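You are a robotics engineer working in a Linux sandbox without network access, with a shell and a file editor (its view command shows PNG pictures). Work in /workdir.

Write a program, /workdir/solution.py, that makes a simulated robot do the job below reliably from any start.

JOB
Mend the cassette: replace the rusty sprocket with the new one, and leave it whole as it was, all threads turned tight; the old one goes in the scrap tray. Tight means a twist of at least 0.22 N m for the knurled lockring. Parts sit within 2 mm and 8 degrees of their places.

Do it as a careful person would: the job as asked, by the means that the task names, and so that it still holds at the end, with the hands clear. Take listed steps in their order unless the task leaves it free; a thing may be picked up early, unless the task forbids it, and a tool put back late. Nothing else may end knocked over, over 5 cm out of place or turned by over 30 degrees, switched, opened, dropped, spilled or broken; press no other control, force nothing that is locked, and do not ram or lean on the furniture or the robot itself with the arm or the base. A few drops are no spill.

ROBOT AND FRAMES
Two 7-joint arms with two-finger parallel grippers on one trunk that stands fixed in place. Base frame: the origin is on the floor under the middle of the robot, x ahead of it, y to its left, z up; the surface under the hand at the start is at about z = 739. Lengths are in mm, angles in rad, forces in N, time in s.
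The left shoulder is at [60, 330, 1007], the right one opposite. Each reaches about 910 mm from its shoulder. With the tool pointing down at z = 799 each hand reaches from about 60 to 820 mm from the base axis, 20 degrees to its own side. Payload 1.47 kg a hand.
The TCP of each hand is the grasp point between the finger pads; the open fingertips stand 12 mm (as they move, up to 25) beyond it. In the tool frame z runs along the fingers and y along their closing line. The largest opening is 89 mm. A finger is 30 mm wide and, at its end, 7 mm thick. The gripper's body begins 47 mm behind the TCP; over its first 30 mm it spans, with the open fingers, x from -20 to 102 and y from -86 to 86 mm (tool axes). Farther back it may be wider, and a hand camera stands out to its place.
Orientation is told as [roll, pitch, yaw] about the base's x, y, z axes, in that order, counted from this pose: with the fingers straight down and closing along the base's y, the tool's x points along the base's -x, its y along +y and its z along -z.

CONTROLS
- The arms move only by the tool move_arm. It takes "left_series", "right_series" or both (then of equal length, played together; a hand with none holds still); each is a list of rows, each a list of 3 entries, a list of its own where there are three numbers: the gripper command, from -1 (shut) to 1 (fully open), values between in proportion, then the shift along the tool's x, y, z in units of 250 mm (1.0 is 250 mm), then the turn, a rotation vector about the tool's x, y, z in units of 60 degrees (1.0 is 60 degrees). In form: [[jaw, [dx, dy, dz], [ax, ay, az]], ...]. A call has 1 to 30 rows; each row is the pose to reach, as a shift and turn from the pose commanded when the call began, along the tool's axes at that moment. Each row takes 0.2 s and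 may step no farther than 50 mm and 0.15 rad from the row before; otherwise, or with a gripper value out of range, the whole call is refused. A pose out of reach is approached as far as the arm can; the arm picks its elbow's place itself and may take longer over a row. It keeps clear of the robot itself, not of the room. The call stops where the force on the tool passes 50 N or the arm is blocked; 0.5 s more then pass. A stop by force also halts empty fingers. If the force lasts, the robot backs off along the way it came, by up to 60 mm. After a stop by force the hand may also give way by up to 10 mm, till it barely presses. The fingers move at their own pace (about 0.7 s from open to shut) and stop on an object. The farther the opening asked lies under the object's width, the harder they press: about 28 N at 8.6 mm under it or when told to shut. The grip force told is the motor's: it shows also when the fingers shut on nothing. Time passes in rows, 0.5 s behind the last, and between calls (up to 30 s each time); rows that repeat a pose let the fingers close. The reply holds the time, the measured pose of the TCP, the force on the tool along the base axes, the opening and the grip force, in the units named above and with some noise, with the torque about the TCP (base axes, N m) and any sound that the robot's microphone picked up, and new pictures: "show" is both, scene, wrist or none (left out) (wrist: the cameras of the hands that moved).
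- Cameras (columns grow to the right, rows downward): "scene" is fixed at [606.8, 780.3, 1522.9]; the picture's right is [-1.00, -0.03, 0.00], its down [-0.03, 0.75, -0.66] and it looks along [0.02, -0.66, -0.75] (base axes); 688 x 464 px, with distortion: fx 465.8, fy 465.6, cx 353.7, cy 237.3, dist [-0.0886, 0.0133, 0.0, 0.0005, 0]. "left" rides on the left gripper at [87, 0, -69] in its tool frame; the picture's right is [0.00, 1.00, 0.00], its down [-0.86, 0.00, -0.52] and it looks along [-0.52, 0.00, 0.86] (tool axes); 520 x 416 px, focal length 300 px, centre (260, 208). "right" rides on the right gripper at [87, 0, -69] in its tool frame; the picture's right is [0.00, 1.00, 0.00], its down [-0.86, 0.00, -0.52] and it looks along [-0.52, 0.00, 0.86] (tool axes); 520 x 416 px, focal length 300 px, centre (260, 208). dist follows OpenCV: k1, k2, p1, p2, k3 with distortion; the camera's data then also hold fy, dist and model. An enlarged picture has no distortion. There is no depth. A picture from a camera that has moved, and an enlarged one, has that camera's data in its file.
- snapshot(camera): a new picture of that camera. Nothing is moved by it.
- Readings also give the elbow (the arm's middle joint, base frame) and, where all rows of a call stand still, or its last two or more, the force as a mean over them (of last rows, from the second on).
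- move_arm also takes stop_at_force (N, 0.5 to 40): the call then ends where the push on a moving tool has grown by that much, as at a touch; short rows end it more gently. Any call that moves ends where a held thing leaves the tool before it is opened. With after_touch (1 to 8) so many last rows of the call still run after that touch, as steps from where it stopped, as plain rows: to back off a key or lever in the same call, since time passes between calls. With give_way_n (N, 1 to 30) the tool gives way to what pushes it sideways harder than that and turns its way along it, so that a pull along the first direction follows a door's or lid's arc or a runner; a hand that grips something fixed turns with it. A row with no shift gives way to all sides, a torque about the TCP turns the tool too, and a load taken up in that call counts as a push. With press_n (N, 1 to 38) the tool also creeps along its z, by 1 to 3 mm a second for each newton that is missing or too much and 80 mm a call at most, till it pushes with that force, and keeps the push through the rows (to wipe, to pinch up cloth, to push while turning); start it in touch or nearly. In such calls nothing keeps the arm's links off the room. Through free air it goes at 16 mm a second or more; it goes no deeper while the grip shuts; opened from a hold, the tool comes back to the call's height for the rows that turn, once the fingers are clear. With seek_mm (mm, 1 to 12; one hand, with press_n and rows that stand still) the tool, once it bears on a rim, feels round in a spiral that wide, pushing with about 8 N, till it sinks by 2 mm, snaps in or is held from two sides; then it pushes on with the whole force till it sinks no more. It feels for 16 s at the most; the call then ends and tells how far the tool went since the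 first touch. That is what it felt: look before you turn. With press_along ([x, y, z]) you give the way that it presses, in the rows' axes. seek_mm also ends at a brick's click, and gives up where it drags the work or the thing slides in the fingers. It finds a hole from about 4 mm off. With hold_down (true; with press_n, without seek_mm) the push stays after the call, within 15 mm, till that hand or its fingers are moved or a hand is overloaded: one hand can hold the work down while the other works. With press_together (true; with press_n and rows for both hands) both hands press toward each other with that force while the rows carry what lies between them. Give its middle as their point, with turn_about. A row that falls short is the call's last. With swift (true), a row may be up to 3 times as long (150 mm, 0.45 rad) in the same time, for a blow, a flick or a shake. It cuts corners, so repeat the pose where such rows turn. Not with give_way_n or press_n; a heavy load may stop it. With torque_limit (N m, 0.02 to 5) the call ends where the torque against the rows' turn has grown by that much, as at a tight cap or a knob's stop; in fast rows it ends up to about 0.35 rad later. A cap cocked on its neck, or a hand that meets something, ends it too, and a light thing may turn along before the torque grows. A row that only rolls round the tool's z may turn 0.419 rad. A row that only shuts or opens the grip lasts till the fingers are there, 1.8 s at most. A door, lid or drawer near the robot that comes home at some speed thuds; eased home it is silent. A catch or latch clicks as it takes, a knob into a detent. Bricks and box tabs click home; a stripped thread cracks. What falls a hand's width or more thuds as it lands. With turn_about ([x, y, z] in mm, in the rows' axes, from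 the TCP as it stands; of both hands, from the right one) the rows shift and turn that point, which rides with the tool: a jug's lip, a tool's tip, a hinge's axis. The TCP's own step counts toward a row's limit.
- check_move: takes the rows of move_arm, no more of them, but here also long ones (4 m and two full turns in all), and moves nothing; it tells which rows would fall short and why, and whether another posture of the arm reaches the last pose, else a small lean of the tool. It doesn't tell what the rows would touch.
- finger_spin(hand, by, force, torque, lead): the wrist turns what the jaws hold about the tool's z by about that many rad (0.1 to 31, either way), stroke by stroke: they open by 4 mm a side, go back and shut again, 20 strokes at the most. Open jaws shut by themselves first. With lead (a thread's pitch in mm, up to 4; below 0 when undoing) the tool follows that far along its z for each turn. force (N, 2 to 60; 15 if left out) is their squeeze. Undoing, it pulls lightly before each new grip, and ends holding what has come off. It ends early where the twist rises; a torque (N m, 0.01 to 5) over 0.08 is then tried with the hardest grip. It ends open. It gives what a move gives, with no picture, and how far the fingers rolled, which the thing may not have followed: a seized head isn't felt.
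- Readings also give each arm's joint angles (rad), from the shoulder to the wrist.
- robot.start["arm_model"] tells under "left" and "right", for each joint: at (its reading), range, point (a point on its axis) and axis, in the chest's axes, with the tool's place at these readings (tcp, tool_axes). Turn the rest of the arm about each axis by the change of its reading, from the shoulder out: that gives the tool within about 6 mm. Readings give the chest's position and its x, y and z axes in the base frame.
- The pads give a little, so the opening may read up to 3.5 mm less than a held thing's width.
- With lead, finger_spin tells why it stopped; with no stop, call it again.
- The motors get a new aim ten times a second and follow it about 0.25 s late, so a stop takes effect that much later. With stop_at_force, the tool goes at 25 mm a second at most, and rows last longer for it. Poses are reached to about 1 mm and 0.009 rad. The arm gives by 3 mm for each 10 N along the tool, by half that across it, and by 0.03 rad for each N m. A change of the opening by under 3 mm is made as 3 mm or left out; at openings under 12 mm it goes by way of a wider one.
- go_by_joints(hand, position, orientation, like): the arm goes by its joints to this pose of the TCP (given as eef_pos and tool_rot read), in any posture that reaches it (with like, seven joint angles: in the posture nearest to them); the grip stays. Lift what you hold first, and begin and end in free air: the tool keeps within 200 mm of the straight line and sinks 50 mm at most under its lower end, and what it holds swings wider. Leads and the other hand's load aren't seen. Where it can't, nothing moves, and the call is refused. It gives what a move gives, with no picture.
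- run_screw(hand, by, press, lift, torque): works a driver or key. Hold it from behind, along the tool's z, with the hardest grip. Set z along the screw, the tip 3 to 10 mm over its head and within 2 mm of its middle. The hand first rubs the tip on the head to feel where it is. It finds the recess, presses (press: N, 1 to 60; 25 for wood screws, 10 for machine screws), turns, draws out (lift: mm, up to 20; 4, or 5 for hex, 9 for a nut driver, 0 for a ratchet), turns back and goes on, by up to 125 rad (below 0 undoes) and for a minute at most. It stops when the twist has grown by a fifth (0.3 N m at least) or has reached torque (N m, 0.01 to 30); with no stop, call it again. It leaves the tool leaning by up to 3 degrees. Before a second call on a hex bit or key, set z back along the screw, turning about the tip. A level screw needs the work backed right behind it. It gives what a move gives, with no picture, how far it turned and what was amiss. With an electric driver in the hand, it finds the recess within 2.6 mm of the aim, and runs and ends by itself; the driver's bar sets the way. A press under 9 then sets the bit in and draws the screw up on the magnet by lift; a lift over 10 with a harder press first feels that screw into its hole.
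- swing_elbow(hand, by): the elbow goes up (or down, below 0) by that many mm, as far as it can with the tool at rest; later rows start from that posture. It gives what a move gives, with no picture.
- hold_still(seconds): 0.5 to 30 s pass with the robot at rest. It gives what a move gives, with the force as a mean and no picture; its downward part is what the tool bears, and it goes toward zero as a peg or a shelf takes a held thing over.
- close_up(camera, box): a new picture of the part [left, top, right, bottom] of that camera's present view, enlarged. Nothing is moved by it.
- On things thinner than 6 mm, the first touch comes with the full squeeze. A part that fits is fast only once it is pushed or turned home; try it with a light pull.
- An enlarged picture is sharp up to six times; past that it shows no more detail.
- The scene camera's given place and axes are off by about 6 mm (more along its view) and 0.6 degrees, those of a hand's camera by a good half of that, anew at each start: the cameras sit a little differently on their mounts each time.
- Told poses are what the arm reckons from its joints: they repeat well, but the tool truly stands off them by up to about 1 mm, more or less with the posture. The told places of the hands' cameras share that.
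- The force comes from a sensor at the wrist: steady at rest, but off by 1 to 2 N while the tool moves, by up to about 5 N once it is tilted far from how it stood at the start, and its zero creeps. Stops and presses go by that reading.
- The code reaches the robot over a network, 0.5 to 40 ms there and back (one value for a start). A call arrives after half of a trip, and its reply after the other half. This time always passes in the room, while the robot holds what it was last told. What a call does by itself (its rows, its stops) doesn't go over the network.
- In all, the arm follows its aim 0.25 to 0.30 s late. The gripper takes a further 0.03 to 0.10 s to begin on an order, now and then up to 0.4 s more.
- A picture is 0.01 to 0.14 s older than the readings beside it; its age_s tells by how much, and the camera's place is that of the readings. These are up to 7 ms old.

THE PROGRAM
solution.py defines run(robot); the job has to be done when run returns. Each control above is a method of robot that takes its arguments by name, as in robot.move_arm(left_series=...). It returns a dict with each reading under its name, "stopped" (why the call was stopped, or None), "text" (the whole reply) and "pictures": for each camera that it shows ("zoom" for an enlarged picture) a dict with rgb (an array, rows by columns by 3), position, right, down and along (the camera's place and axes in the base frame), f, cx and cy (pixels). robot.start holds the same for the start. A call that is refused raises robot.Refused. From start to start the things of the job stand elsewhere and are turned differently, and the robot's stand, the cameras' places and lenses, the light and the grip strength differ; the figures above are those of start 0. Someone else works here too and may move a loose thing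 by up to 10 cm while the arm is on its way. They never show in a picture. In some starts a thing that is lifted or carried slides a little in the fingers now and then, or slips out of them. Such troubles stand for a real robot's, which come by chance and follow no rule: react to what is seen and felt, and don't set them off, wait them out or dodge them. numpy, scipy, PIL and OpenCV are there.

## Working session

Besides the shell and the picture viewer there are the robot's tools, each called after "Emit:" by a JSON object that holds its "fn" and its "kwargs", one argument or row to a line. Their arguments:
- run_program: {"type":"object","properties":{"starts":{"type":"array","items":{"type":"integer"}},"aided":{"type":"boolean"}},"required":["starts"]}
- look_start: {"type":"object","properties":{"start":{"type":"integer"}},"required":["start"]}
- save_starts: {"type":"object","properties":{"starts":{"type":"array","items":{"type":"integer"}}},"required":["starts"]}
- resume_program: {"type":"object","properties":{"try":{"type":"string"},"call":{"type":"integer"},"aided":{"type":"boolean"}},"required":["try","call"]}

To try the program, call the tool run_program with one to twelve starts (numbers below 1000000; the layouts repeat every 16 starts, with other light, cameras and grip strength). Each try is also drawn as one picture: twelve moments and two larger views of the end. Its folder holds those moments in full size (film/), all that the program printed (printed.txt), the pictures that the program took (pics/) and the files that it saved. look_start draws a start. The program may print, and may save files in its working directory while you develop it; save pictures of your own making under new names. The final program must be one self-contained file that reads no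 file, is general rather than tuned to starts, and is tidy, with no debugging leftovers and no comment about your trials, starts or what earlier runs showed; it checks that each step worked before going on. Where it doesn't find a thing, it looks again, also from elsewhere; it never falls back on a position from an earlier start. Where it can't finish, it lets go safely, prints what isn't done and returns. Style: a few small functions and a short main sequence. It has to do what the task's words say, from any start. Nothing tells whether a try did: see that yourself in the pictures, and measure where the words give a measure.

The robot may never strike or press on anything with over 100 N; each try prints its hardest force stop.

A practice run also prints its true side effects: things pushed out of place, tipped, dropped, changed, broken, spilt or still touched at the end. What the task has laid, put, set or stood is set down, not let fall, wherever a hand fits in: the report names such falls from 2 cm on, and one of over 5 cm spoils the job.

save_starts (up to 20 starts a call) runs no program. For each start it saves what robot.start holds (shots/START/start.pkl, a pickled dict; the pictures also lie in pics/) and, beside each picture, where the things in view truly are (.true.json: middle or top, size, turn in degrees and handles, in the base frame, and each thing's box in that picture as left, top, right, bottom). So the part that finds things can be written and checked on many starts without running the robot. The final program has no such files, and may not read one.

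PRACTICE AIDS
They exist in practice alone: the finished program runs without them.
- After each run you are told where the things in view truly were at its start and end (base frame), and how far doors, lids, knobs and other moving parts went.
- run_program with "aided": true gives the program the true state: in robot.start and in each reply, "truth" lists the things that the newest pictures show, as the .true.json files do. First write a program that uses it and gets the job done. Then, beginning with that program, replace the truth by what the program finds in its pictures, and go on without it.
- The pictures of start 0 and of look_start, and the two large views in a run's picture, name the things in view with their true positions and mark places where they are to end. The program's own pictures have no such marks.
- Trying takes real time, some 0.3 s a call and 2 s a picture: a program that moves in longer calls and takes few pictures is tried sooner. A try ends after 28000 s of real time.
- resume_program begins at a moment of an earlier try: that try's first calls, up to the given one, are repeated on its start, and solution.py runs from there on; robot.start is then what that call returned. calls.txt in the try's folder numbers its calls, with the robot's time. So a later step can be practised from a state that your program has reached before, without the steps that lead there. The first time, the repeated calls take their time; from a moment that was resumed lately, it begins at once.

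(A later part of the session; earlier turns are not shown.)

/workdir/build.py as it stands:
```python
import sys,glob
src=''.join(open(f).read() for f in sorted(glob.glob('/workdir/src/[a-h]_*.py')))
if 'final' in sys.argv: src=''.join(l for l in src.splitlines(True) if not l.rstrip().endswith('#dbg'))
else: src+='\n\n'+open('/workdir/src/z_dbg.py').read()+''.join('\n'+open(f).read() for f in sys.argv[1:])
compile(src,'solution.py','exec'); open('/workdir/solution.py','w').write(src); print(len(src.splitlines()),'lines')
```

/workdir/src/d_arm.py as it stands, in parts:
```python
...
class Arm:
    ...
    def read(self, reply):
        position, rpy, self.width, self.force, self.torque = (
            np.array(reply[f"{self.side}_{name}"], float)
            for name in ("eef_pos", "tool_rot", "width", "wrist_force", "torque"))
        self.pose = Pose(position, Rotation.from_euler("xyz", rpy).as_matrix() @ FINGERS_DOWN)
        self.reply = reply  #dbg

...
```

Emit:
{"fn": "run_program", "kwargs": {
  "starts": [144,145,146,147,148,149,150,151,152,153,154,155]
}}

```text
start 144: the program ran to its end; ended at 672 s after 445 calls; force stops 0; side effects: none; picture: runs/043_start144/film.png
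truly, at the start (base frame, mm): riveted sprocket cluster middle [734.0, 104.0, 805.0], turned -101.0 degrees; sixteen tooth sprocket middle [734.0, 104.0, 813.0], turned -101.0 degrees; new sprocket middle [759.0, 444.0, 756.0], turned -51.0 degrees; thirteen tooth sprocket middle [734.0, 104.0, 822.0], turned -101.0 degrees; twelve tooth sprocket middle [734.0, 104.0, 827.0], turned -101.0 degrees; knurled lockring middle [734.0, 104.0, 831.0], turned -54.0 degrees; rusty sprocket middle [734.0, 104.0, 817.0], turned -101.0 degrees; scrap top [658.0, -85.0, 743.0], turned -103.0 degrees; scrap tray middle [658.0, -85.0, 754.0], turned -103.0 degrees
truly, at the end (base frame, mm): riveted sprocket cluster middle [734.0, 104.0, 805.0], turned -101.0 degrees; sixteen tooth sprocket middle [734.0, 104.0, 813.0], turned -101.0 degrees; new sprocket middle [734.0, 104.0, 817.0], turned -101.0 degrees; thirteen tooth sprocket middle [735.0, 104.0, 822.0], turned -101.0 degrees; twelve tooth sprocket middle [734.0, 104.0, 827.0], turned -102.0 degrees; knurled lockring middle [734.0, 104.0, 829.0], turned 101.0 degrees; rusty sprocket middle [659.0, -83.0, 744.0], turned -35.0 degrees; scrap top [658.0, -85.0, 743.0], turned -103.0 degrees; cassette stand middle [734.0, 104.0, 785.0], turned -101.0 degrees; scrap tray middle [658.0, -85.0, 754.0], turned -103.0 degrees; sprocket board middle [788.0, 343.0, 748.0], turned -101.0 degrees; cassette leaflet middle [959.0, 60.0, 871.0], turned -105.0 degrees
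Mishap with the 13 tooth sprocket: the part slipped out of the fingers.
The cassette is mended and tight.

start 145: the program ran to its end; ended at 578 s after 409 calls; force stops 0; side effects: none; picture: runs/043_start145/film.png
truly, at the start (base frame, mm): riveted sprocket cluster middle [694.0, 75.0, 798.0], turned -99.0 degrees; sixteen tooth sprocket middle [694.0, 75.0, 806.0], turned -99.0 degrees; new sprocket middle [709.0, 406.0, 748.0], turned -49.0 degrees; thirteen tooth sprocket middle [694.0, 75.0, 816.0], turned -99.0 degrees; spacer ring middle [694.0, 75.0, 818.0], turned -99.0 degrees; twelve tooth sprocket middle [694.0, 75.0, 821.0], turned -99.0 degrees; knurled lockring middle [694.0, 75.0, 824.0], turned 157.0 degrees; rusty sprocket middle [694.0, 75.0, 811.0], turned -99.0 degrees; scrap top [638.0, -166.0, 734.0], turned -123.0 degrees; sprocket board middle [737.0, 316.0, 740.0], turned -99.0 degrees; scrap tray middle [638.0, -166.0, 744.0], turned -123.0 degrees; cassette stand middle [694.0, 75.0, 777.0], turned -99.0 degrees
truly, at the end (base frame, mm): riveted sprocket cluster middle [694.0, 75.0, 798.0], turned -99.0 degrees; sixteen tooth sprocket middle [693.0, 75.0, 806.0], turned -99.0 degrees; new sprocket middle [694.0, 75.0, 811.0], turned -99.0 degrees; thirteen tooth sprocket middle [694.0, 75.0, 816.0], turned -99.0 degrees; spacer ring middle [694.0, 75.0, 818.0], turned -91.0 degrees; twelve tooth sprocket middle [694.0, 75.0, 821.0], turned -100.0 degrees; knurled lockring middle [694.0, 75.0, 824.0], turned -167.0 degrees; rusty sprocket middle [640.0, -165.0, 735.0], turned -41.0 degrees; scrap top [638.0, -166.0, 734.0], turned -123.0 degrees; cassette stand middle [694.0, 75.0, 777.0],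 turned -99.0 degrees; sprocket board middle [737.0, 316.0, 740.0], turned -99.0 degrees; cassette leaflet middle [900.0, 26.0, 863.0], turned -100.0 degrees; scrap tray middle [638.0, -166.0, 744.0], turned -123.0 degrees
The cassette is mended and tight.

start 146: the program ran to its end; ended at 703 s after 465 calls; force stops 0; side effects: none; picture: runs/043_start146/film.png
truly, at the start (base frame, mm): riveted sprocket cluster middle [667.0, 125.0, 803.0], turned -98.0 degrees; sixteen tooth sprocket middle [667.0, 125.0, 810.0], turned -98.0 degrees; new sprocket middle [677.0, 458.0, 754.0], turned -48.0 degrees; thirteen tooth sprocket middle [667.0, 125.0, 820.0], turned -98.0 degrees; twelve tooth sprocket middle [667.0, 125.0, 824.0], turned -98.0 degrees; knurled lockring middle [667.0, 125.0, 828.0], turned 162.0 degrees; rusty sprocket middle [667.0, 125.0, 815.0], turned -98.0 degrees; scrap top [636.0, -118.0, 741.0], turned -97.0 degrees; cassette stand middle [667.0, 125.0, 783.0], turned -98.0 degrees; scrap tray middle [636.0, -118.0, 751.0], turned -97.0 degrees
truly, at the end (base frame, mm): riveted sprocket cluster middle [667.0, 125.0, 803.0], turned -98.0 degrees; sixteen tooth sprocket middle [667.0, 125.0, 810.0], turned -99.0 degrees; new sprocket middle [667.0, 125.0, 815.0], turned -99.0 degrees; thirteen tooth sprocket middle [667.0, 125.0, 820.0], turned -98.0 degrees; spacer ring middle [667.0, 125.0, 822.0], turned -29.0 degrees; twelve tooth sprocket middle [667.0, 125.0, 824.0], turned -100.0 degrees; knurled lockring middle [667.0, 125.0, 827.0], turned -55.0 degrees; rusty sprocket middle [638.0, -116.0, 742.0], turned -38.0 degrees; cassette stand middle [667.0, 125.0, 783.0], turned -98.0 degrees; sprocket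 board middle [709.0, 367.0, 747.0], turned -99.0 degrees; scrap tray middle [636.0, -118.0, 751.0], turned -97.0 degrees; cassette leaflet middle [919.0, 91.0, 870.0], turned -109.0 degrees
Mishap with the lower spacer: the part slipped out of the fingers.
Mishap with the upper spacer: the part slipped out of the fingers.
The cassette is mended and tight.

start 147: the program ran to its end; ended at 657 s after 448 calls; force stops 0; side effects: none; picture: runs/043_start147/film.png
truly, at the start (base frame, mm): riveted sprocket cluster middle [687.0, 70.0, 803.0], turned -101.0 degrees; sixteen tooth sprocket middle [687.0, 70.0, 811.0], turned -101.0 degrees; new sprocket middle [716.0, 411.0, 753.0], turned -51.0 degrees; thirteen tooth sprocket middle [687.0, 70.0, 821.0], turned -101.0 degrees; twelve tooth sprocket middle [687.0, 70.0, 826.0], turned -101.0 degrees; knurled lockring middle [687.0, 70.0, 829.0], turned -101.0 degrees; rusty sprocket middle [687.0, 70.0, 816.0], turned -101.0 degrees; scrap top [670.0, -108.0, 738.0], turned -127.0 degrees
truly, at the end (base frame, mm): riveted sprocket cluster middle [687.0, 70.0, 803.0], turned -101.0 degrees; sixteen tooth sprocket middle [688.0, 70.0, 811.0], turned -101.0 degrees; new sprocket middle [687.0, 70.0, 816.0], turned -102.0 degrees; thirteen tooth sprocket middle [687.0, 70.0, 821.0], turned -101.0 degrees; twelve tooth sprocket middle [687.0, 70.0, 826.0], turned -102.0 degrees; knurled lockring middle [687.0, 70.0, 829.0], turned 75.0 degrees; rusty sprocket middle [670.0, -108.0, 739.0], turned -35.0 degrees; scrap top [670.0, -108.0, 738.0], turned -127.0 degrees; cassette stand middle [687.0, 70.0, 782.0], turned -101.0 degrees; sprocket board middle [740.0, 309.0, 745.0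], turned -101.0 degrees; scrap tray middle [670.0, -108.0, 748.0], turned -127.0 degrees; cassette leaflet middle [964.0, 21.0, 867.0], turned -108.0 degrees
Mishap with the lower spacer: the part slipped out of the fingers.
The cassette is mended and tight.

start 148: the program ran to its end; ended at 607 s after 433 calls; force stops 0; side effects: none; picture: runs/043_start148/film.png
truly, at the start (base frame, mm): riveted sprocket cluster middle [635.0, 166.0, 798.0], turned -81.0 degrees; sixteen tooth sprocket middle [635.0, 166.0, 806.0], turned -81.0 degrees; new sprocket middle [537.0, 495.0, 749.0], turned -31.0 degrees; thirteen tooth sprocket middle [635.0, 166.0, 815.0], turned -81.0 degrees; twelve tooth sprocket middle [635.0, 166.0, 820.0], turned -81.0 degrees; knurled lockring middle [635.0, 166.0, 823.0], turned 91.0 degrees; rusty sprocket middle [635.0, 166.0, 810.0], turned -81.0 degrees; scrap top [628.0, -45.0, 736.0], turned -60.0 degrees; scrap tray middle [628.0, -45.0, 748.0], turned -60.0 degrees; cassette stand middle [635.0, 166.0, 778.0], turned -81.0 degrees; sprocket board middle [600.0, 409.0, 741.0], turned -81.0 degrees
truly, at the end (base frame, mm): riveted sprocket cluster middle [635.0, 166.0, 798.0], turned -81.0 degrees; sixteen tooth sprocket middle [635.0, 166.0, 806.0], turned -81.0 degrees; new sprocket middle [634.0, 166.0, 810.0], turned -81.0 degrees; thirteen tooth sprocket middle [635.0, 166.0, 815.0], turned -81.0 degrees; twelve tooth sprocket middle [635.0, 166.0, 820.0], turned -82.0 degrees; knurled lockring middle [635.0, 166.0, 822.0], turned -110.0 degrees; rusty sprocket middle [629.0, -44.0, 737.0], turned -33.0 degrees; scrap top [628.0, -45.0, 736.0], turned -60.0 degrees; cassette stand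 middle [635.0, 166.0, 778.0], turned -81.0 degrees; sprocket board middle [601.0, 409.0, 741.0], turned -81.0 degrees; cassette leaflet middle [864.0, 253.0, 865.0], turned -87.0 degrees; scrap tray middle [628.0, -45.0, 748.0], turned -60.0 degrees
The cassette is mended and tight.

start 149: the program ran to its end; ended at 585 s after 425 calls; force stops 0; side effects: none; picture: runs/043_start149/film.png
truly, at the start (base frame, mm): riveted sprocket cluster middle [681.0, 86.0, 811.0], turned -82.0 degrees; sixteen tooth sprocket middle [681.0, 86.0, 820.0], turned -82.0 degrees; new sprocket middle [594.0, 415.0, 761.0], turned -32.0 degrees; thirteen tooth sprocket middle [681.0, 86.0, 829.0], turned -82.0 degrees; twelve tooth sprocket middle [681.0, 86.0, 834.0], turned -82.0 degrees; knurled lockring middle [681.0, 86.0, 838.0], turned -114.0 degrees; rusty sprocket middle [681.0, 86.0, 824.0], turned -82.0 degrees; scrap top [749.0, -67.0, 746.0], turned -79.0 degrees; sprocket board middle [652.0, 329.0, 753.0], turned -82.0 degrees; cassette stand middle [681.0, 86.0, 790.0], turned -82.0 degrees
truly, at the end (base frame, mm): riveted sprocket cluster middle [681.0, 86.0, 811.0], turned -82.0 degrees; sixteen tooth sprocket middle [681.0, 86.0, 820.0], turned -82.0 degrees; new sprocket middle [681.0, 86.0, 825.0], turned -82.0 degrees; thirteen tooth sprocket middle [681.0, 86.0, 829.0], turned -82.0 degrees; twelve tooth sprocket middle [681.0, 86.0, 834.0], turned -83.0 degrees; knurled lockring middle [681.0, 86.0, 837.0], turned -119.0 degrees; rusty sprocket middle [748.0, -65.0, 747.0], turned -30.0 degrees; scrap top [749.0, -67.0, 746.0], turned -79.0 degrees; cassette stand middle [681.0, 86.0, 790.0], turned -82.0 degrees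; sprocket board middle [652.0, 329.0, 753.0], turned -82.0 degrees; scrap tray middle [749.0, -67.0, 757.0], turned -79.0 degrees; cassette leaflet middle [956.0, 160.0, 875.0], turned -78.0 degrees
The cassette is mended and tight.

start 150: the program ran to its end; ended at 605 s after 413 calls; force stops 0; side effects: none; picture: runs/043_start150/film.png
truly, at the start (base frame, mm): riveted sprocket cluster middle [646.0, 105.0, 802.0], turned -83.0 degrees; sixteen tooth sprocket middle [646.0, 105.0, 810.0], turned -83.0 degrees; new sprocket middle [563.0, 425.0, 756.0], turned -33.0 degrees; thirteen tooth sprocket middle [646.0, 105.0, 820.0], turned -83.0 degrees; twelve tooth sprocket middle [646.0, 105.0, 824.0], turned -83.0 degrees; knurled lockring middle [646.0, 105.0, 827.0], turned -83.0 degrees; rusty sprocket middle [646.0, 105.0, 815.0], turned -83.0 degrees; scrap top [654.0, -80.0, 741.0], turned -109.0 degrees; sprocket board middle [620.0, 349.0, 747.0], turned -83.0 degrees; cassette stand middle [646.0, 105.0, 782.0], turned -83.0 degrees; scrap tray middle [654.0, -80.0, 752.0], turned -109.0 degrees
truly, at the end (base frame, mm): riveted sprocket cluster middle [646.0, 105.0, 802.0], turned -83.0 degrees; sixteen tooth sprocket middle [646.0, 105.0, 810.0], turned -83.0 degrees; new sprocket middle [646.0, 105.0, 815.0], turned -83.0 degrees; thirteen tooth sprocket middle [646.0, 105.0, 820.0], turned -82.0 degrees; twelve tooth sprocket middle [646.0, 105.0, 824.0], turned -84.0 degrees; knurled lockring middle [646.0, 105.0, 827.0], turned 49.0 degrees; rusty sprocket middle [654.0, -78.0, 742.0], turned -35.0 degrees; scrap top [654.0, -80.0, 741.0], turned -109.0 degrees; cassette stand middle [646.0, 105.0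, 782.0], turned -83.0 degrees; sprocket board middle [621.0, 349.0, 747.0], turned -83.0 degrees; scrap tray middle [654.0, -80.0, 752.0], turned -109.0 degrees; cassette leaflet middle [879.0, 153.0, 870.0], turned -86.0 degrees
The cassette is mended and tight.

start 151: the program ran to its end; ended at 635 s after 435 calls; force stops 0; side effects: none; picture: runs/043_start151/film.png
truly, at the start (base frame, mm): riveted sprocket cluster middle [713.0, 83.0, 815.0], turned -96.0 degrees; sixteen tooth sprocket middle [713.0, 83.0, 823.0], turned -96.0 degrees; new sprocket middle [710.0, 422.0, 763.0], turned -46.0 degrees; thirteen tooth sprocket middle [713.0, 83.0, 833.0], turned -96.0 degrees; twelve tooth sprocket middle [713.0, 83.0, 838.0], turned -96.0 degrees; knurled lockring middle [713.0, 83.0, 841.0], turned -176.0 degrees; rusty sprocket middle [713.0, 83.0, 828.0], turned -96.0 degrees; scrap top [670.0, -91.0, 749.0], turned -115.0 degrees
truly, at the end (base frame, mm): riveted sprocket cluster middle [713.0, 83.0, 815.0], turned -96.0 degrees; sixteen tooth sprocket middle [713.0, 83.0, 823.0], turned -96.0 degrees; new sprocket middle [713.0, 83.0, 828.0], turned -96.0 degrees; thirteen tooth sprocket middle [713.0, 83.0, 833.0], turned -96.0 degrees; spacer ring middle [713.0, 83.0, 835.0], turned -90.0 degrees; twelve tooth sprocket middle [713.0, 83.0, 838.0], turned -97.0 degrees; knurled lockring middle [713.0, 83.0, 841.0], turned -60.0 degrees; rusty sprocket middle [671.0, -91.0, 750.0], turned -35.0 degrees; scrap top [670.0, -91.0, 749.0], turned -115.0 degrees; cassette stand middle [713.0, 83.0, 793.0], turned -96.0 degrees; scrap tray middle [670.0, -91.0, 759.0], turned -115.0 degrees; sprocket board middle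 [746.0, 326.0, 755.0], turned -96.0 degrees; cassette leaflet middle [929.0, 101.0, 878.0], turned -97.0 degrees
Mishap with the lower spacer: the part slipped out of the fingers.
The cassette is mended and tight.

start 152: the program ran to its end; ended at 651 s after 309 calls; force stops 0; side effects: none; picture: runs/043_start152/film.png
truly, at the start (base frame, mm): riveted sprocket cluster middle [709.0, 121.0, 798.0], turned -78.0 degrees; sixteen tooth sprocket middle [709.0, 121.0, 806.0], turned -78.0 degrees; new sprocket middle [604.0, 437.0, 750.0], turned -28.0 degrees; thirteen tooth sprocket middle [709.0, 121.0, 816.0], turned -78.0 degrees; twelve tooth sprocket middle [709.0, 121.0, 820.0], turned -78.0 degrees; knurled lockring middle [709.0, 121.0, 824.0], turned -125.0 degrees; rusty sprocket middle [709.0, 121.0, 811.0], turned -78.0 degrees; scrap top [754.0, -95.0, 735.0], turned -49.0 degrees; sprocket board middle [664.0, 362.0, 742.0], turned -78.0 degrees
truly, at the end (base frame, mm): riveted sprocket cluster middle [709.0, 121.0, 798.0], turned -79.0 degrees; sixteen tooth sprocket middle [709.0, 121.0, 806.0], turned -79.0 degrees; new sprocket middle [604.0, 437.0, 750.0], turned -28.0 degrees; thirteen tooth sprocket middle [709.0, 121.0, 815.0], turned -79.0 degrees; spacer ring middle [709.0, 121.0, 818.0], turned -79.0 degrees; twelve tooth sprocket middle [759.0, 114.0, 749.0], turned -176.0 degrees; knurled lockring middle [549.0, 92.0, 736.0], turned -135.0 degrees; rusty sprocket middle [709.0, 121.0, 811.0], turned -79.0 degrees; scrap top [754.0, -95.0, 735.0], turned -49.0 degrees; cassette stand middle [709.0, 121.0, 777.0], turned -78.0 degrees; sprocket board middle [664.0, 362.0, 742.0], turned -78.0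 degrees; scrap tray middle [754.0, -95.0, 745.0], turned -49.0 degrees; cassette leaflet middle [995.0, 149.0, 864.0], turned -84.0 degrees
Mishap with the 12 tooth sprocket: the part slipped out of the fingers.
Mishap with the 12 tooth sprocket: the part slipped out of the fingers.
Mishap with the 12 tooth sprocket: something is in the way to the 12 tooth sprocket.
Mishap with the 12 tooth sprocket: something is in the way to the 12 tooth sprocket.
Mishap with the 12 tooth sprocket: something is in the way to the 12 tooth sprocket.
Mishap with the 12 tooth sprocket: something is in the way to the 12 tooth sprocket.
Mishap with the 12 tooth sprocket: something is in the way to the 12 tooth sprocket.
Mishap with the 12 tooth sprocket: something is in the way to the 12 tooth sprocket.
Mishap with the 12 tooth sprocket: something is in the way to the 12 tooth sprocket.
Mishap with the 12 tooth sprocket: something is in the way to the 12 tooth sprocket.
Mishap with the 12 tooth sprocket: something is in the way to the 12 tooth sprocket.
Mishap with the 12 tooth sprocket: something is in the way to the 12 tooth sprocket.
Mishap with the 12 tooth sprocket: something is in the way to the 12 tooth sprocket.
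Mishap with the 12 tooth sprocket: something is in the way to the 12 tooth sprocket.
Mishap with the 12 tooth sprocket: something is in the way to the 12 tooth sprocket.
Stopped: the 12 tooth sprocket does not get to its place.
Not done; out of place: rusty sprocket, new sprocket, 12 tooth sprocket, lockring.

start 153: the program ran to its end; ended at 606 s after 429 calls; force stops 0; side effects: none; picture: runs/043_start153/film.png
truly, at the start (base frame, mm): riveted sprocket cluster middle [590.0, 284.0, 803.0], turned -81.0 degrees; sixteen tooth sprocket middle [590.0, 284.0, 812.0], turned -81.0 degrees; new sprocket middle [496.0, 610.0, 752.0], turned -31.0 degrees; thirteen tooth sprocket middle [590.0, 284.0, 822.0], turned -81.0 degrees; twelve tooth sprocket middle [590.0, 284.0, 826.0], turned -81.0 degrees; knurled lockring middle [590.0, 284.0, 830.0], turned -122.0 degrees; rusty sprocket middle [590.0, 284.0, 817.0], turned -81.0 degrees; scrap top [614.0, 36.0, 739.0], turned -52.0 degrees; scrap tray middle [614.0, 36.0, 750.0], turned -52.0 degrees; cassette stand middle [590.0, 284.0, 782.0], turned -81.0 degrees; club jersey middle [778.0, -182.0, 770.0], its own corners (two of the hem, then the upper outer ends) [[698.0, -190.0, 737.0], [770.0, -160.0, 736.0], [810.0, -276.0, 736.0], [707.0, -119.0, 738.0]], the middle of its top edge [878.0, -219.0, 737.0], 17% lying open
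truly, at the end (base frame, mm): riveted sprocket cluster middle [590.0, 285.0, 803.0], turned -81.0 degrees; sixteen tooth sprocket middle [590.0, 285.0, 812.0], turned -81.0 degrees; new sprocket middle [590.0, 285.0, 817.0], turned -81.0 degrees; thirteen tooth sprocket middle [590.0, 285.0, 821.0], turned -81.0 degrees; twelve tooth sprocket middle [590.0, 284.0, 826.0], turned -82.0 degrees; knurled lockring middle [590.0, 285.0, 829.0], turned -33.0 degrees; rusty sprocket middle [614.0, 36.0, 740.0], turned -28.0 degrees; scrap top [614.0, 36.0, 739.0], turned -52.0 degrees; cassette stand middle [590.0, 285.0, 782.0], turned -81.0 degrees; sprocket board middle [556.0, 527.0, 745.0], turned -81.0 degrees; cassette leaflet middle [830.0, 368.0, 868.0], turned -89.0 degrees; scrap tray middle [614.0, 36.0, 750.0], turned -52.0 degrees
The cassette is mended and tight.

start 154: the program ran to its end; ended at 621 s after 423 calls; force stops 0; side effects: none; picture: runs/043_start154/film.png
truly, at the start (base frame, mm): riveted sprocket cluster middle [629.0, 133.0, 812.0], turned -85.0 degrees; sixteen tooth sprocket middle [629.0, 133.0, 820.0], turned -85.0 degrees; new sprocket middle [558.0, 462.0, 762.0], turned -35.0 degrees; thirteen tooth sprocket middle [629.0, 133.0, 830.0], turned -85.0 degrees; spacer ring middle [629.0, 133.0, 832.0], turned -85.0 degrees; twelve tooth sprocket middle [629.0, 133.0, 835.0], turned -85.0 degrees; knurled lockring middle [629.0, 133.0, 838.0], turned -142.0 degrees; rusty sprocket middle [629.0, 133.0, 825.0], turned -85.0 degrees; scrap top [644.0, -59.0, 748.0], turned -62.0 degrees; scrap tray middle [644.0, -59.0, 758.0], turned -62.0 degrees; cassette stand middle [629.0, 133.0, 791.0],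 turned -85.0 degrees; sprocket board middle [611.0, 378.0, 754.0], turned -85.0 degrees
truly, at the end (base frame, mm): riveted sprocket cluster middle [628.0, 134.0, 812.0], turned -85.0 degrees; sixteen tooth sprocket middle [629.0, 134.0, 820.0], turned -85.0 degrees; new sprocket middle [629.0, 134.0, 825.0], turned -85.0 degrees; thirteen tooth sprocket middle [628.0, 134.0, 830.0], turned -85.0 degrees; twelve tooth sprocket middle [629.0, 133.0, 835.0], turned -86.0 degrees; knurled lockring middle [629.0, 133.0, 837.0], turned 101.0 degrees; rusty sprocket middle [643.0, -59.0, 748.0], turned -33.0 degrees; scrap top [644.0, -59.0, 748.0], turned -62.0 degrees; cassette stand middle [629.0, 133.0, 791.0], turned -85.0 degrees; sprocket board middle [611.0, 378.0, 754.0], turned -85.0 degrees; scrap tray middle [644.0, -59.0, 758.0], turned -62.0 degrees; cassette leaflet middle [897.0, 112.0, 876.0], turned -90.0 degrees
The cassette is mended and tight.

start 155: the program ran to its end; ended at 794 s after 504 calls; force stops 0; side effects: none; picture: runs/043_start155/film.png
truly, at the start (base frame, mm): riveted sprocket cluster middle [721.0, 91.0, 796.0], turned -94.0 degrees; sixteen tooth sprocket middle [721.0, 91.0, 804.0], turned -94.0 degrees; new sprocket middle [705.0, 427.0, 749.0], turned -44.0 degrees; thirteen tooth sprocket middle [721.0, 91.0, 813.0], turned -94.0 degrees; spacer ring middle [721.0, 91.0, 816.0], turned -94.0 degrees; twelve tooth sprocket middle [721.0, 91.0, 818.0], turned -94.0 degrees; knurled lockring middle [721.0, 91.0, 821.0], turned 19.0 degrees; rusty sprocket middle [721.0, 91.0, 809.0], turned -94.0 degrees; scrap top [700.0, -80.0, 735.0], turned -96.0 degrees; scrap tray middle [700.0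, -80.0, 745.0], turned -96.0 degrees; cassette stand middle [721.0, 91.0, 776.0], turned -94.0 degrees
truly, at the end (base frame, mm): riveted sprocket cluster middle [721.0, 91.0, 796.0], turned -94.0 degrees; sixteen tooth sprocket middle [721.0, 91.0, 804.0], turned -94.0 degrees; new sprocket middle [721.0, 91.0, 809.0], turned -94.0 degrees; spacer ring middle [721.0, 91.0, 811.0], turned -89.0 degrees; thirteen tooth sprocket middle [721.0, 91.0, 813.0], turned -93.0 degrees; spacer ring middle [721.0, 91.0, 816.0], turned -89.0 degrees; twelve tooth sprocket middle [721.0, 91.0, 818.0], turned -95.0 degrees; knurled lockring middle [721.0, 91.0, 821.0], turned -66.0 degrees; rusty sprocket middle [701.0, -80.0, 736.0], turned -32.0 degrees; scrap top [701.0, -80.0, 735.0], turned -96.0 degrees; cassette stand middle [721.0, 91.0, 776.0], turned -94.0 degrees; sprocket board middle [743.0, 335.0, 741.0], turned -94.0 degrees; scrap tray middle [701.0, -80.0, 745.0], turned -96.0 degrees; cassette leaflet middle [962.0, 47.0, 864.0], turned -87.0 degrees
Mishap with the 13 tooth sprocket: the part slipped out of the fingers.
Mishap with the 13 tooth sprocket: the 13 tooth sprocket is not squarely in the fingers.
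Mishap with the 13 tooth sprocket: the 13 tooth sprocket is not squarely in the fingers.
Mishap with the lower spacer: the lower spacer is not squarely in the fingers.
The cassette is mended and tight.
```

View /workdir/runs/043_start152/film.png

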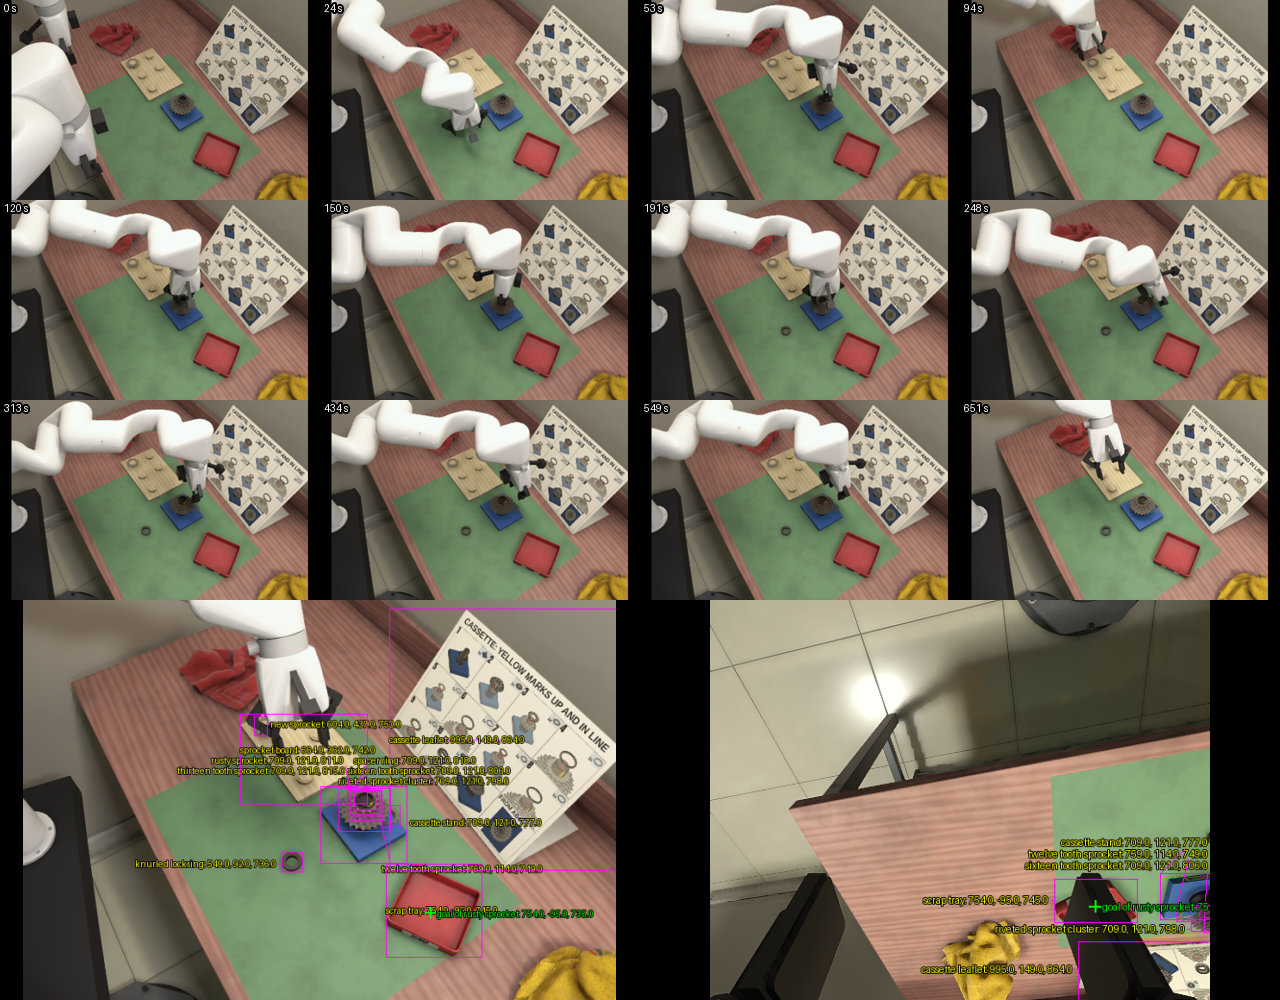

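```bash
cd /workdir && cp -r src src_bak7 && cp solution.py tmp/final_043.py; sed -n 105,200p runs/043_start152/calls.txt | cut -c1-260; ls runs/043_start152/pics | head -60
```

```text
105 178.3 s move_arm
106 179.2 s move_arm
107 180.8 s move_arm
108 181.8 s move_arm
109 183.1 s move_arm
110 184.3 s move_arm
111 184.3 s close_up
112 186.0 s move_arm
113 187.0 s move_arm
114 188.0 s move_arm
115 189.5 s move_arm
116 190.7 s move_arm
117 191.7 s move_arm
118 193.2 s move_arm
119 195.2 s move_arm
120 196.2 s move_arm
121 198.3 s hold_still
122 199.2 s move_arm
123 200.4 s move_arm
124 201.8 s move_arm
125 201.8 s close_up
126 213.1 s move_arm
127 215.1 s move_arm
128 215.1 s snapshot
129 220.2 s move_arm
130 221.4 s move_arm
131 221.4 s close_up
132 231.9 s move_arm
133 234.8 s move_arm
134 237.4 s move_arm
135 238.6 s move_arm
136 241.4 s move_arm
137 242.4 s move_arm
138 243.9 s move_arm
139 247.9 s move_arm
140 249.0 s move_arm
141 251.0 s hold_still
142 252.0 s move_arm
143 253.6 s move_arm
144 254.8 s move_arm
145 256.3 s move_arm
146 256.3 s close_up
147 266.4 s move_arm
148 266.5 s close_up
149 276.9 s hold_still
150 277.6 s move_arm
151 278.8 s move_arm
152 281.8 s move_arm
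153 282.9 s move_arm
154 282.9 s snapshot
155 285.8 s move_arm
156 286.9 s move_arm
157 287.0 s close_up
158 296.8 s move_arm
159 299.6 s move_arm
160 300.9 s move_arm
161 302.9 s hold_still
162 304.3 s move_arm
163 305.7 s move_arm
164 308.6 s move_arm
165 309.8 s move_arm
166 309.8 s snapshot
167 313.4 s move_arm
168 315.4 s move_arm
169 315.4 s close_up
170 325.2 s move_arm
171 327.9 s move_arm
172 329.3 s move_arm
173 331.3 s hold_still
174 332.4 s move_arm
175 333.7 s move_arm
176 336.4 s move_arm
177 337.6 s move_arm
178 337.6 s snapshot
179 341.3 s move_arm
180 343.2 s move_arm
181 343.2 s close_up
182 352.9 s move_arm
183 355.6 s move_arm
184 356.9 s move_arm
185 359.0 s hold_still
186 359.9 s move_arm
187 361.3 s move_arm
188 364.3 s move_arm
189 365.4 s move_arm
190 365.4 s snapshot
191 368.4 s move_arm
192 369.6 s move_arm
193 369.6 s close_up
194 379.7 s move_arm
195 382.5 s move_arm
196 383.7 s move_arm
197 385.7 s hold_still
198 386.7 s move_arm
199 388.0 s move_arm
200 390.8 s move_arm
000_left.json
000_left.png
000_right.json
000_right.png
000_scene.json
000_scene.png
008_left.json
008_left.png
009_zoom.json
009_zoom.png
013_left.json
013_left.png
025_zoom.json
025_zoom.png
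029_zoom.json
029_zoom.png
033_zoom.json
033_zoom.png
038_zoom.json
038_zoom.png
050_left.json
050_left.png
053_left.json
053_left.png
057_left.json
057_left.png
060_zoom.json
060_zoom.png
063_zoom.json
063_zoom.png
067_left.json
067_left.png
071_left.json
071_left.png
074_left.json
074_left.png
078_left.json
078_left.png
081_left.json
081_left.png
085_zoom.json
085_zoom.png
126_zoom.json
126_zoom.png
135_zoom.json
135_zoom.png
151_zoom.json
151_zoom.png
155_left.json
155_left.png
158_zoom.json
158_zoom.png
175_zoom.json
175_zoom.png
178_zoom.json
178_zoom.png
185_left.json
185_left.png
188_zoom.json
188_zoom.png
```

```bash
cd /workdir && python3 build.py
```

```text
1298 lines
```

Emit:
{"fn": "run_program", "kwargs": {
  "starts": [152],
  "aided": true
}}

```text
start 152: the program ran to its end; ended at 739 s after 472 calls; force stops 0; side effects: none; picture: runs/044_start152/film.png
truly, at the start (base frame, mm): riveted sprocket cluster middle [709.0, 121.0, 798.0], turned -78.0 degrees; sixteen tooth sprocket middle [709.0, 121.0, 806.0], turned -78.0 degrees; new sprocket middle [604.0, 437.0, 750.0], turned -28.0 degrees; thirteen tooth sprocket middle [709.0, 121.0, 816.0], turned -78.0 degrees; twelve tooth sprocket middle [709.0, 121.0, 820.0], turned -78.0 degrees; knurled lockring middle [709.0, 121.0, 824.0], turned -125.0 degrees; rusty sprocket middle [709.0, 121.0, 811.0], turned -78.0 degrees; scrap top [754.0, -95.0, 735.0], turned -49.0 degrees; sprocket board middle [664.0, 362.0, 742.0], turned -78.0 degrees
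truly, at the end (base frame, mm): riveted sprocket cluster middle [709.0, 121.0, 798.0], turned -78.0 degrees; sixteen tooth sprocket middle [709.0, 121.0, 806.0], turned -78.0 degrees; new sprocket middle [709.0, 121.0, 811.0], turned -79.0 degrees; thirteen tooth sprocket middle [709.0, 121.0, 815.0], turned -78.0 degrees; twelve tooth sprocket middle [709.0, 121.0, 820.0], turned -79.0 degrees; knurled lockring middle [709.0, 121.0, 823.0], turned 21.0 degrees; rusty sprocket middle [754.0, -95.0, 736.0], turned -7.0 degrees; scrap top [754.0, -95.0, 735.0], turned -49.0 degrees; cassette stand middle [709.0, 121.0, 777.0], turned -78.0 degrees; sprocket board middle [664.0, 362.0, 742.0], turned -78.0 degrees; scrap tray middle [754.0, -95.0, 745.0], turned -49.0 degrees; cassette leaflet middle [995.0, 149.0, 864.0], turned -84.0 degrees
Mishap with the 12 tooth sprocket: the lockring is not where it was parked.
Mishap with the 12 tooth sprocket: the part slipped out of the fingers.
The cassette is mended and tight.
```

```bash
cd /workdir && ./lg 044_start152 170 | sed -n '/STATE 2 /,/STATE 7 /p'; cat runs/044_start152/state2.txt; echo; ls runs/043_start152/film; sed -n 200,310p runs/043_start152/calls.txt | awk '{printf "%s %s %s | ", $1,$2,substr($4,1,4)} NR%12==0{print ""}'
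```

```text
STATE 2 12 tooth sprocket hub -> parked t=194.3
stand 0.56 0.55 [708.55 120.89 731.24] -78.38
depth [0.04 0.25 0.5 ]
grasped 12 tooth sprocket 51.59 [ 0.02  0.24 21.18] [-0.5  0.   0. ]
sight lockring 0.67 [548.7   91.2  731.01] [ 0.27  0.17 -1.73] 1.84 5.83 -0.26 False [0.67 0.36]
MISHAP 12 tooth sprocket the lockring is not where it was parked
STATE 3 12 tooth sprocket astray -> parked t=211.6
spot -8.0 -88.0 64.31
released 12 tooth sprocket [587.63  13.43 732.82] 1.57
STATE 4 lockring astray -> parked t=233.4
spot -40.0 78.0 61.97
sight lockring 0.73 [548.52  91.39 731.78] [-0.19  0.19  0.77] 0.03 1.51 -0.23 True [0.73 0.41]
plan -0.02 45.03 0.0 0.0
depth [0.58 0.01 1.01]
grasped lockring 39.53 [ 0.28  0.61 25.02] [-0.4 -0.1  0.2]
held lockring 0.52 [ 0.59 -0.19 26.07] [ 0.31 -0.8   1.05] [0.06 0.01 0.01]
released lockring [555.49 179.46 732.33] 1.08
sight 12 tooth sprocket 0.84 [588.4   13.9  729.63] [ 0.77  0.46 -3.19] -67.37 0.03 0.02 True [0.84 0.74]
   mark [0.01 1.13] 0
plan -2.92 45.13 8.59 0.15
depth [-0.07  0.11  0.73]
grasped 12 tooth sprocket 51.17 [-13.76   0.22  24.53] [0.2 0.2 3. ]
MISHAP 12 tooth sprocket the part slipped out of the fingers
STATE 5 12 tooth sprocket astray -> parked t=310.0
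sight 12 tooth sprocket 0.63 [536.12 237.93 730.19] [-17.91  14.67  -9.71] 10.77 0.64 -0.0 True [0.63 0.61]
   mark [0.   1.22] 11
sight 12 tooth sprocket 0.8 [536.12 237.95 729.91] [ 0.    0.02 -0.28] -19.24 0.19 -0.03 True [0.8  0.62]
   mark [0.   1.02] 0
plan -2.74 115.76 8.59 0.15
depth [0.11 0.11 0.55]
grasped 12 tooth sprocket 51.17 [-14.47   0.63  23.98] [-0.6 -0.8  3.9]
sight lockring 0.71 [554.87 180.   730.57] [-0.61  0.54 -1.75] 45.03 0.66 -0.23 False [0.71 0.36]
held 12 tooth sprocket 0.78 [-13.47   0.21  23.52] [ 0.99 -0.42 -0.46] [-0.06 -0.62  0.11]
released 12 tooth sprocket [555.83 184.55 741.2 ] 9.95
STATE 6 upper spacer hub -> parked t=364.4
spot -46.0 -10.0 70.36
stand 0.59 0.58 [708.57 120.65 731.23] -78.38
depth [ 0.09  0.21 -0.76]
grasped upper spacer 40.77 [ 0.14 -0.3  23.98] [0.  0.  2.7]
held upper spacer 0.88 [-0.65  0.25 24.7 ] [-0.79  0.54  0.72] [ 0.05 -0.47  0.01]
released upper spacer [548.51  91.37 732.7 ] 1.45
STATE 7 13 tooth sprocket hub -> parked t=390.8
{'time': 194.3, 'mount': ([-0.041729679928486314, -3.8216975512894664, 3.057973027862676], [[0.9999974834573989, 0.0011433368375720191, -0.0019302486226177612], [-0.0011355327293589464, 0.9999911971713367, 0.004039324851687506], [0.001934849939871713, -0.004037122826067654, 0.999989978947288]]), 'scale': 0.9614100616454965, 'stand': ([708.4800888382896, 120.83368018767885, 731.2467701405558], [[0.20183456828448837, 0.9794196276598781, 0.0], [-0.9794196276598781, 0.20183456828448837, 0.0], [0.0, 0.0, 1.0]]), 'tray': ([752.0188890867939, -95.32886084624799, 735.2467701405558], [[-0.6543767645398386, -0.7561686650677693, 0.0], [0.7561686650677693, -0.6543767645398386, 0.0], [0.0, 0.0, 0.9999999999999998]]), 'opening': 48.2, 'parts': {'rusty sprocket': (None, 'hub', False), 'new sprocket':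 (([603.4021366715076, 437.1838169762576, 748.1605117804353], [[0.8799412181125562, 0.47508257457687386, 0.0], [-0.47508257457687386, 0.8799412181125562, 0.0], [0.0, 0.0, 1.0]]), 'peg', False), 'lower spacer': (None, 'hub', False), '13 tooth sprocket': (None, 'hub', False), 'upper spacer': (None, 'hub', False), '12 tooth sprocket': (None, 'hub', False), 'lockring': (([548.4286324649703, 91.02801077360142, 732.741191240518], [[0.9995091176474019, -0.03132927927214349, 0.0], [0.03132927927214349, 0.9995091176474019, 0.0], [0.0, 0.0, 0.9999999999999999]]), 'parked', False)}, 'part': '12 tooth sprocket', 'goal': 'parked'}
00_0s.png
01_24s.png
02_53s.png
03_94s.png
04_120s.png
05_150s.png
06_191s.png
07_248s.png
08_313s.png
09_434s.png
10_549s.png
11_651s.png
200 390.8 move | 201 391.9 move | 202 391.9 snap | 203 394.9 move | 204 396.1 move | 205 396.1 clos | 206 405.9 move | 207 408.6 move | 208 410.0 move | 209 412.0 hold | 210 413.0 move | 211 414.3 move | 
212 417.1 move | 213 418.3 move | 214 418.3 snap | 215 421.9 move | 216 423.9 move | 217 423.9 clos | 218 434.2 move | 219 437.0 move | 220 438.5 move | 221 440.5 hold | 222 441.4 move | 223 442.8 move | 
224 445.8 move | 225 447.0 move | 226 447.0 snap | 227 450.6 move | 228 452.6 move | 229 452.6 clos | 230 462.6 move | 231 465.4 move | 232 466.7 move | 233 468.7 hold | 234 469.7 move | 235 471.0 move | 
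236 473.7 move | 237 474.9 move | 238 474.9 snap | 239 477.8 move | 240 479.0 move | 241 479.0 clos | 242 491.3 move | 243 494.1 move | 244 495.4 move | 245 497.4 hold | 246 498.4 move | 247 499.7 move | 
248 502.9 move | 249 504.0 move | 250 504.0 snap | 251 507.0 move | 252 508.2 move | 253 508.2 clos | 254 520.5 move | 255 523.2 move | 256 524.4 move | 257 526.4 hold | 258 527.4 move | 259 528.8 move | 
260 531.5 move | 261 532.6 move | 262 532.7 snap | 263 535.5 move | 264 536.7 move | 265 536.7 clos | 266 549.1 move | 267 551.9 move | 268 553.1 move | 269 555.1 hold | 270 556.1 move | 271 557.5 move | 
272 560.6 move | 273 561.8 move | 274 561.8 snap | 275 564.6 move | 276 565.8 move | 277 565.8 clos | 278 578.2 move | 279 580.9 move | 280 582.3 move | 281 584.3 hold | 282 585.3 move | 283 586.6 move | 
284 589.4 move | 285 590.5 move | 286 590.5 snap | 287 593.4 move | 288 594.5 move | 289 594.6 clos | 290 606.9 move | 291 609.6 move | 292 611.9 move | 293 613.9 hold | 294 615.0 move | 295 616.4 move | 
296 619.4 move | 297 620.5 move | 298 620.6 snap | 299 624.3 move | 300 626.3 move | 301 626.3 clos | 302 639.3 move | 303 642.0 move | 304 643.4 move | 305 645.4 hold | 306 646.4 move | 307 647.7 move | 
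308 650.3 move | 309 651.5 move | 
```

```bash
cd /workdir && python3 - <<'E'
s=eval(open('runs/044_start152/state2.txt').read())
s['parts']['12 tooth sprocket']=(([759,114,748.3],[[1,0,0],[0,1,0],[0,0,1]]),'astray',True); s['opening']=89
open('runs/043_start152/state1.txt','w').write(repr(s))
E
./mkres 043_start152 1 1
```

```text
1305 lines
```

Emit:
{"fn": "resume_program", "kwargs": {
  "try": "043_start152",
  "call": 153,
  "aided": true
}}

```text
start 152: the program crashed; ended at 717 s after 181 calls; force stops 0; side effects: none; picture: runs/045_start152/film.png
truly, at the start (base frame, mm): riveted sprocket cluster middle [709.0, 121.0, 798.0], turned -78.0 degrees; sixteen tooth sprocket middle [709.0, 121.0, 806.0], turned -78.0 degrees; new sprocket middle [604.0, 437.0, 750.0], turned -28.0 degrees; thirteen tooth sprocket middle [709.0, 121.0, 816.0], turned -78.0 degrees; twelve tooth sprocket middle [709.0, 121.0, 820.0], turned -78.0 degrees; knurled lockring middle [709.0, 121.0, 824.0], turned -125.0 degrees; rusty sprocket middle [709.0, 121.0, 811.0], turned -78.0 degrees; scrap top [754.0, -95.0, 735.0], turned -49.0 degrees; sprocket board middle [664.0, 362.0, 742.0], turned -78.0 degrees
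truly, at the end (base frame, mm): riveted sprocket cluster middle [709.0, 121.0, 798.0], turned -78.0 degrees; sixteen tooth sprocket middle [709.0, 121.0, 806.0], turned -78.0 degrees; new sprocket middle [604.0, 437.0, 750.0], turned -28.0 degrees; thirteen tooth sprocket middle [709.0, 121.0, 815.0], turned -78.0 degrees; spacer ring middle [709.0, 121.0, 818.0], turned -78.0 degrees; twelve tooth sprocket middle [759.0, 114.0, 749.0], turned -176.0 degrees; knurled lockring middle [549.0, 92.0, 736.0], turned -135.0 degrees; rusty sprocket middle [709.0, 121.0, 811.0], turned -78.0 degrees; scrap top [754.0, -95.0, 735.0], turned -49.0 degrees; cassette stand middle [709.0, 121.0, 777.0], turned -78.0 degrees; cassette leaflet middle [995.0, 149.0, 864.0], turned -84.0 degrees; scrap tray middle [754.0, -95.0, 745.0], turned -49.0 degrees; sprocket board middle [664.0, 362.0, 742.0], turned -78.0 degrees
Mishap with the 12 tooth sprocket: something is in the way to the 12 tooth sprocket.
Mishap with the 12 tooth sprocket: something is in the way to the 12 tooth sprocket.
Mishap with the 12 tooth sprocket: something is in the way to the 12 tooth sprocket.
Mishap with the 12 tooth sprocket: something is in the way to the 12 tooth sprocket.
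Mishap with the 12 tooth sprocket: something is in the way to the 12 tooth sprocket.
Mishap with the 12 tooth sprocket: something is in the way to the 12 tooth sprocket.
Mishap with the 12 tooth sprocket: something is in the way to the 12 tooth sprocket.
Mishap with the 12 tooth sprocket: something is in the way to the 12 tooth sprocket.
Mishap with the 12 tooth sprocket: something is in the way to the 12 tooth sprocket.
Mishap with the 12 tooth sprocket: something is in the way to the 12 tooth sprocket.
Mishap with the 12 tooth sprocket: something is in the way to the 12 tooth sprocket.
Mishap with the 12 tooth sprocket: something is in the way to the 12 tooth sprocket.
Mishap with the 12 tooth sprocket: something is in the way to the 12 tooth sprocket.
Mishap with the 12 tooth sprocket: something is in the way to the 12 tooth sprocket.
Mishap with the 12 tooth sprocket: something is in the way to the 12 tooth sprocket.
12 tooth sprocket parked False
harness
```

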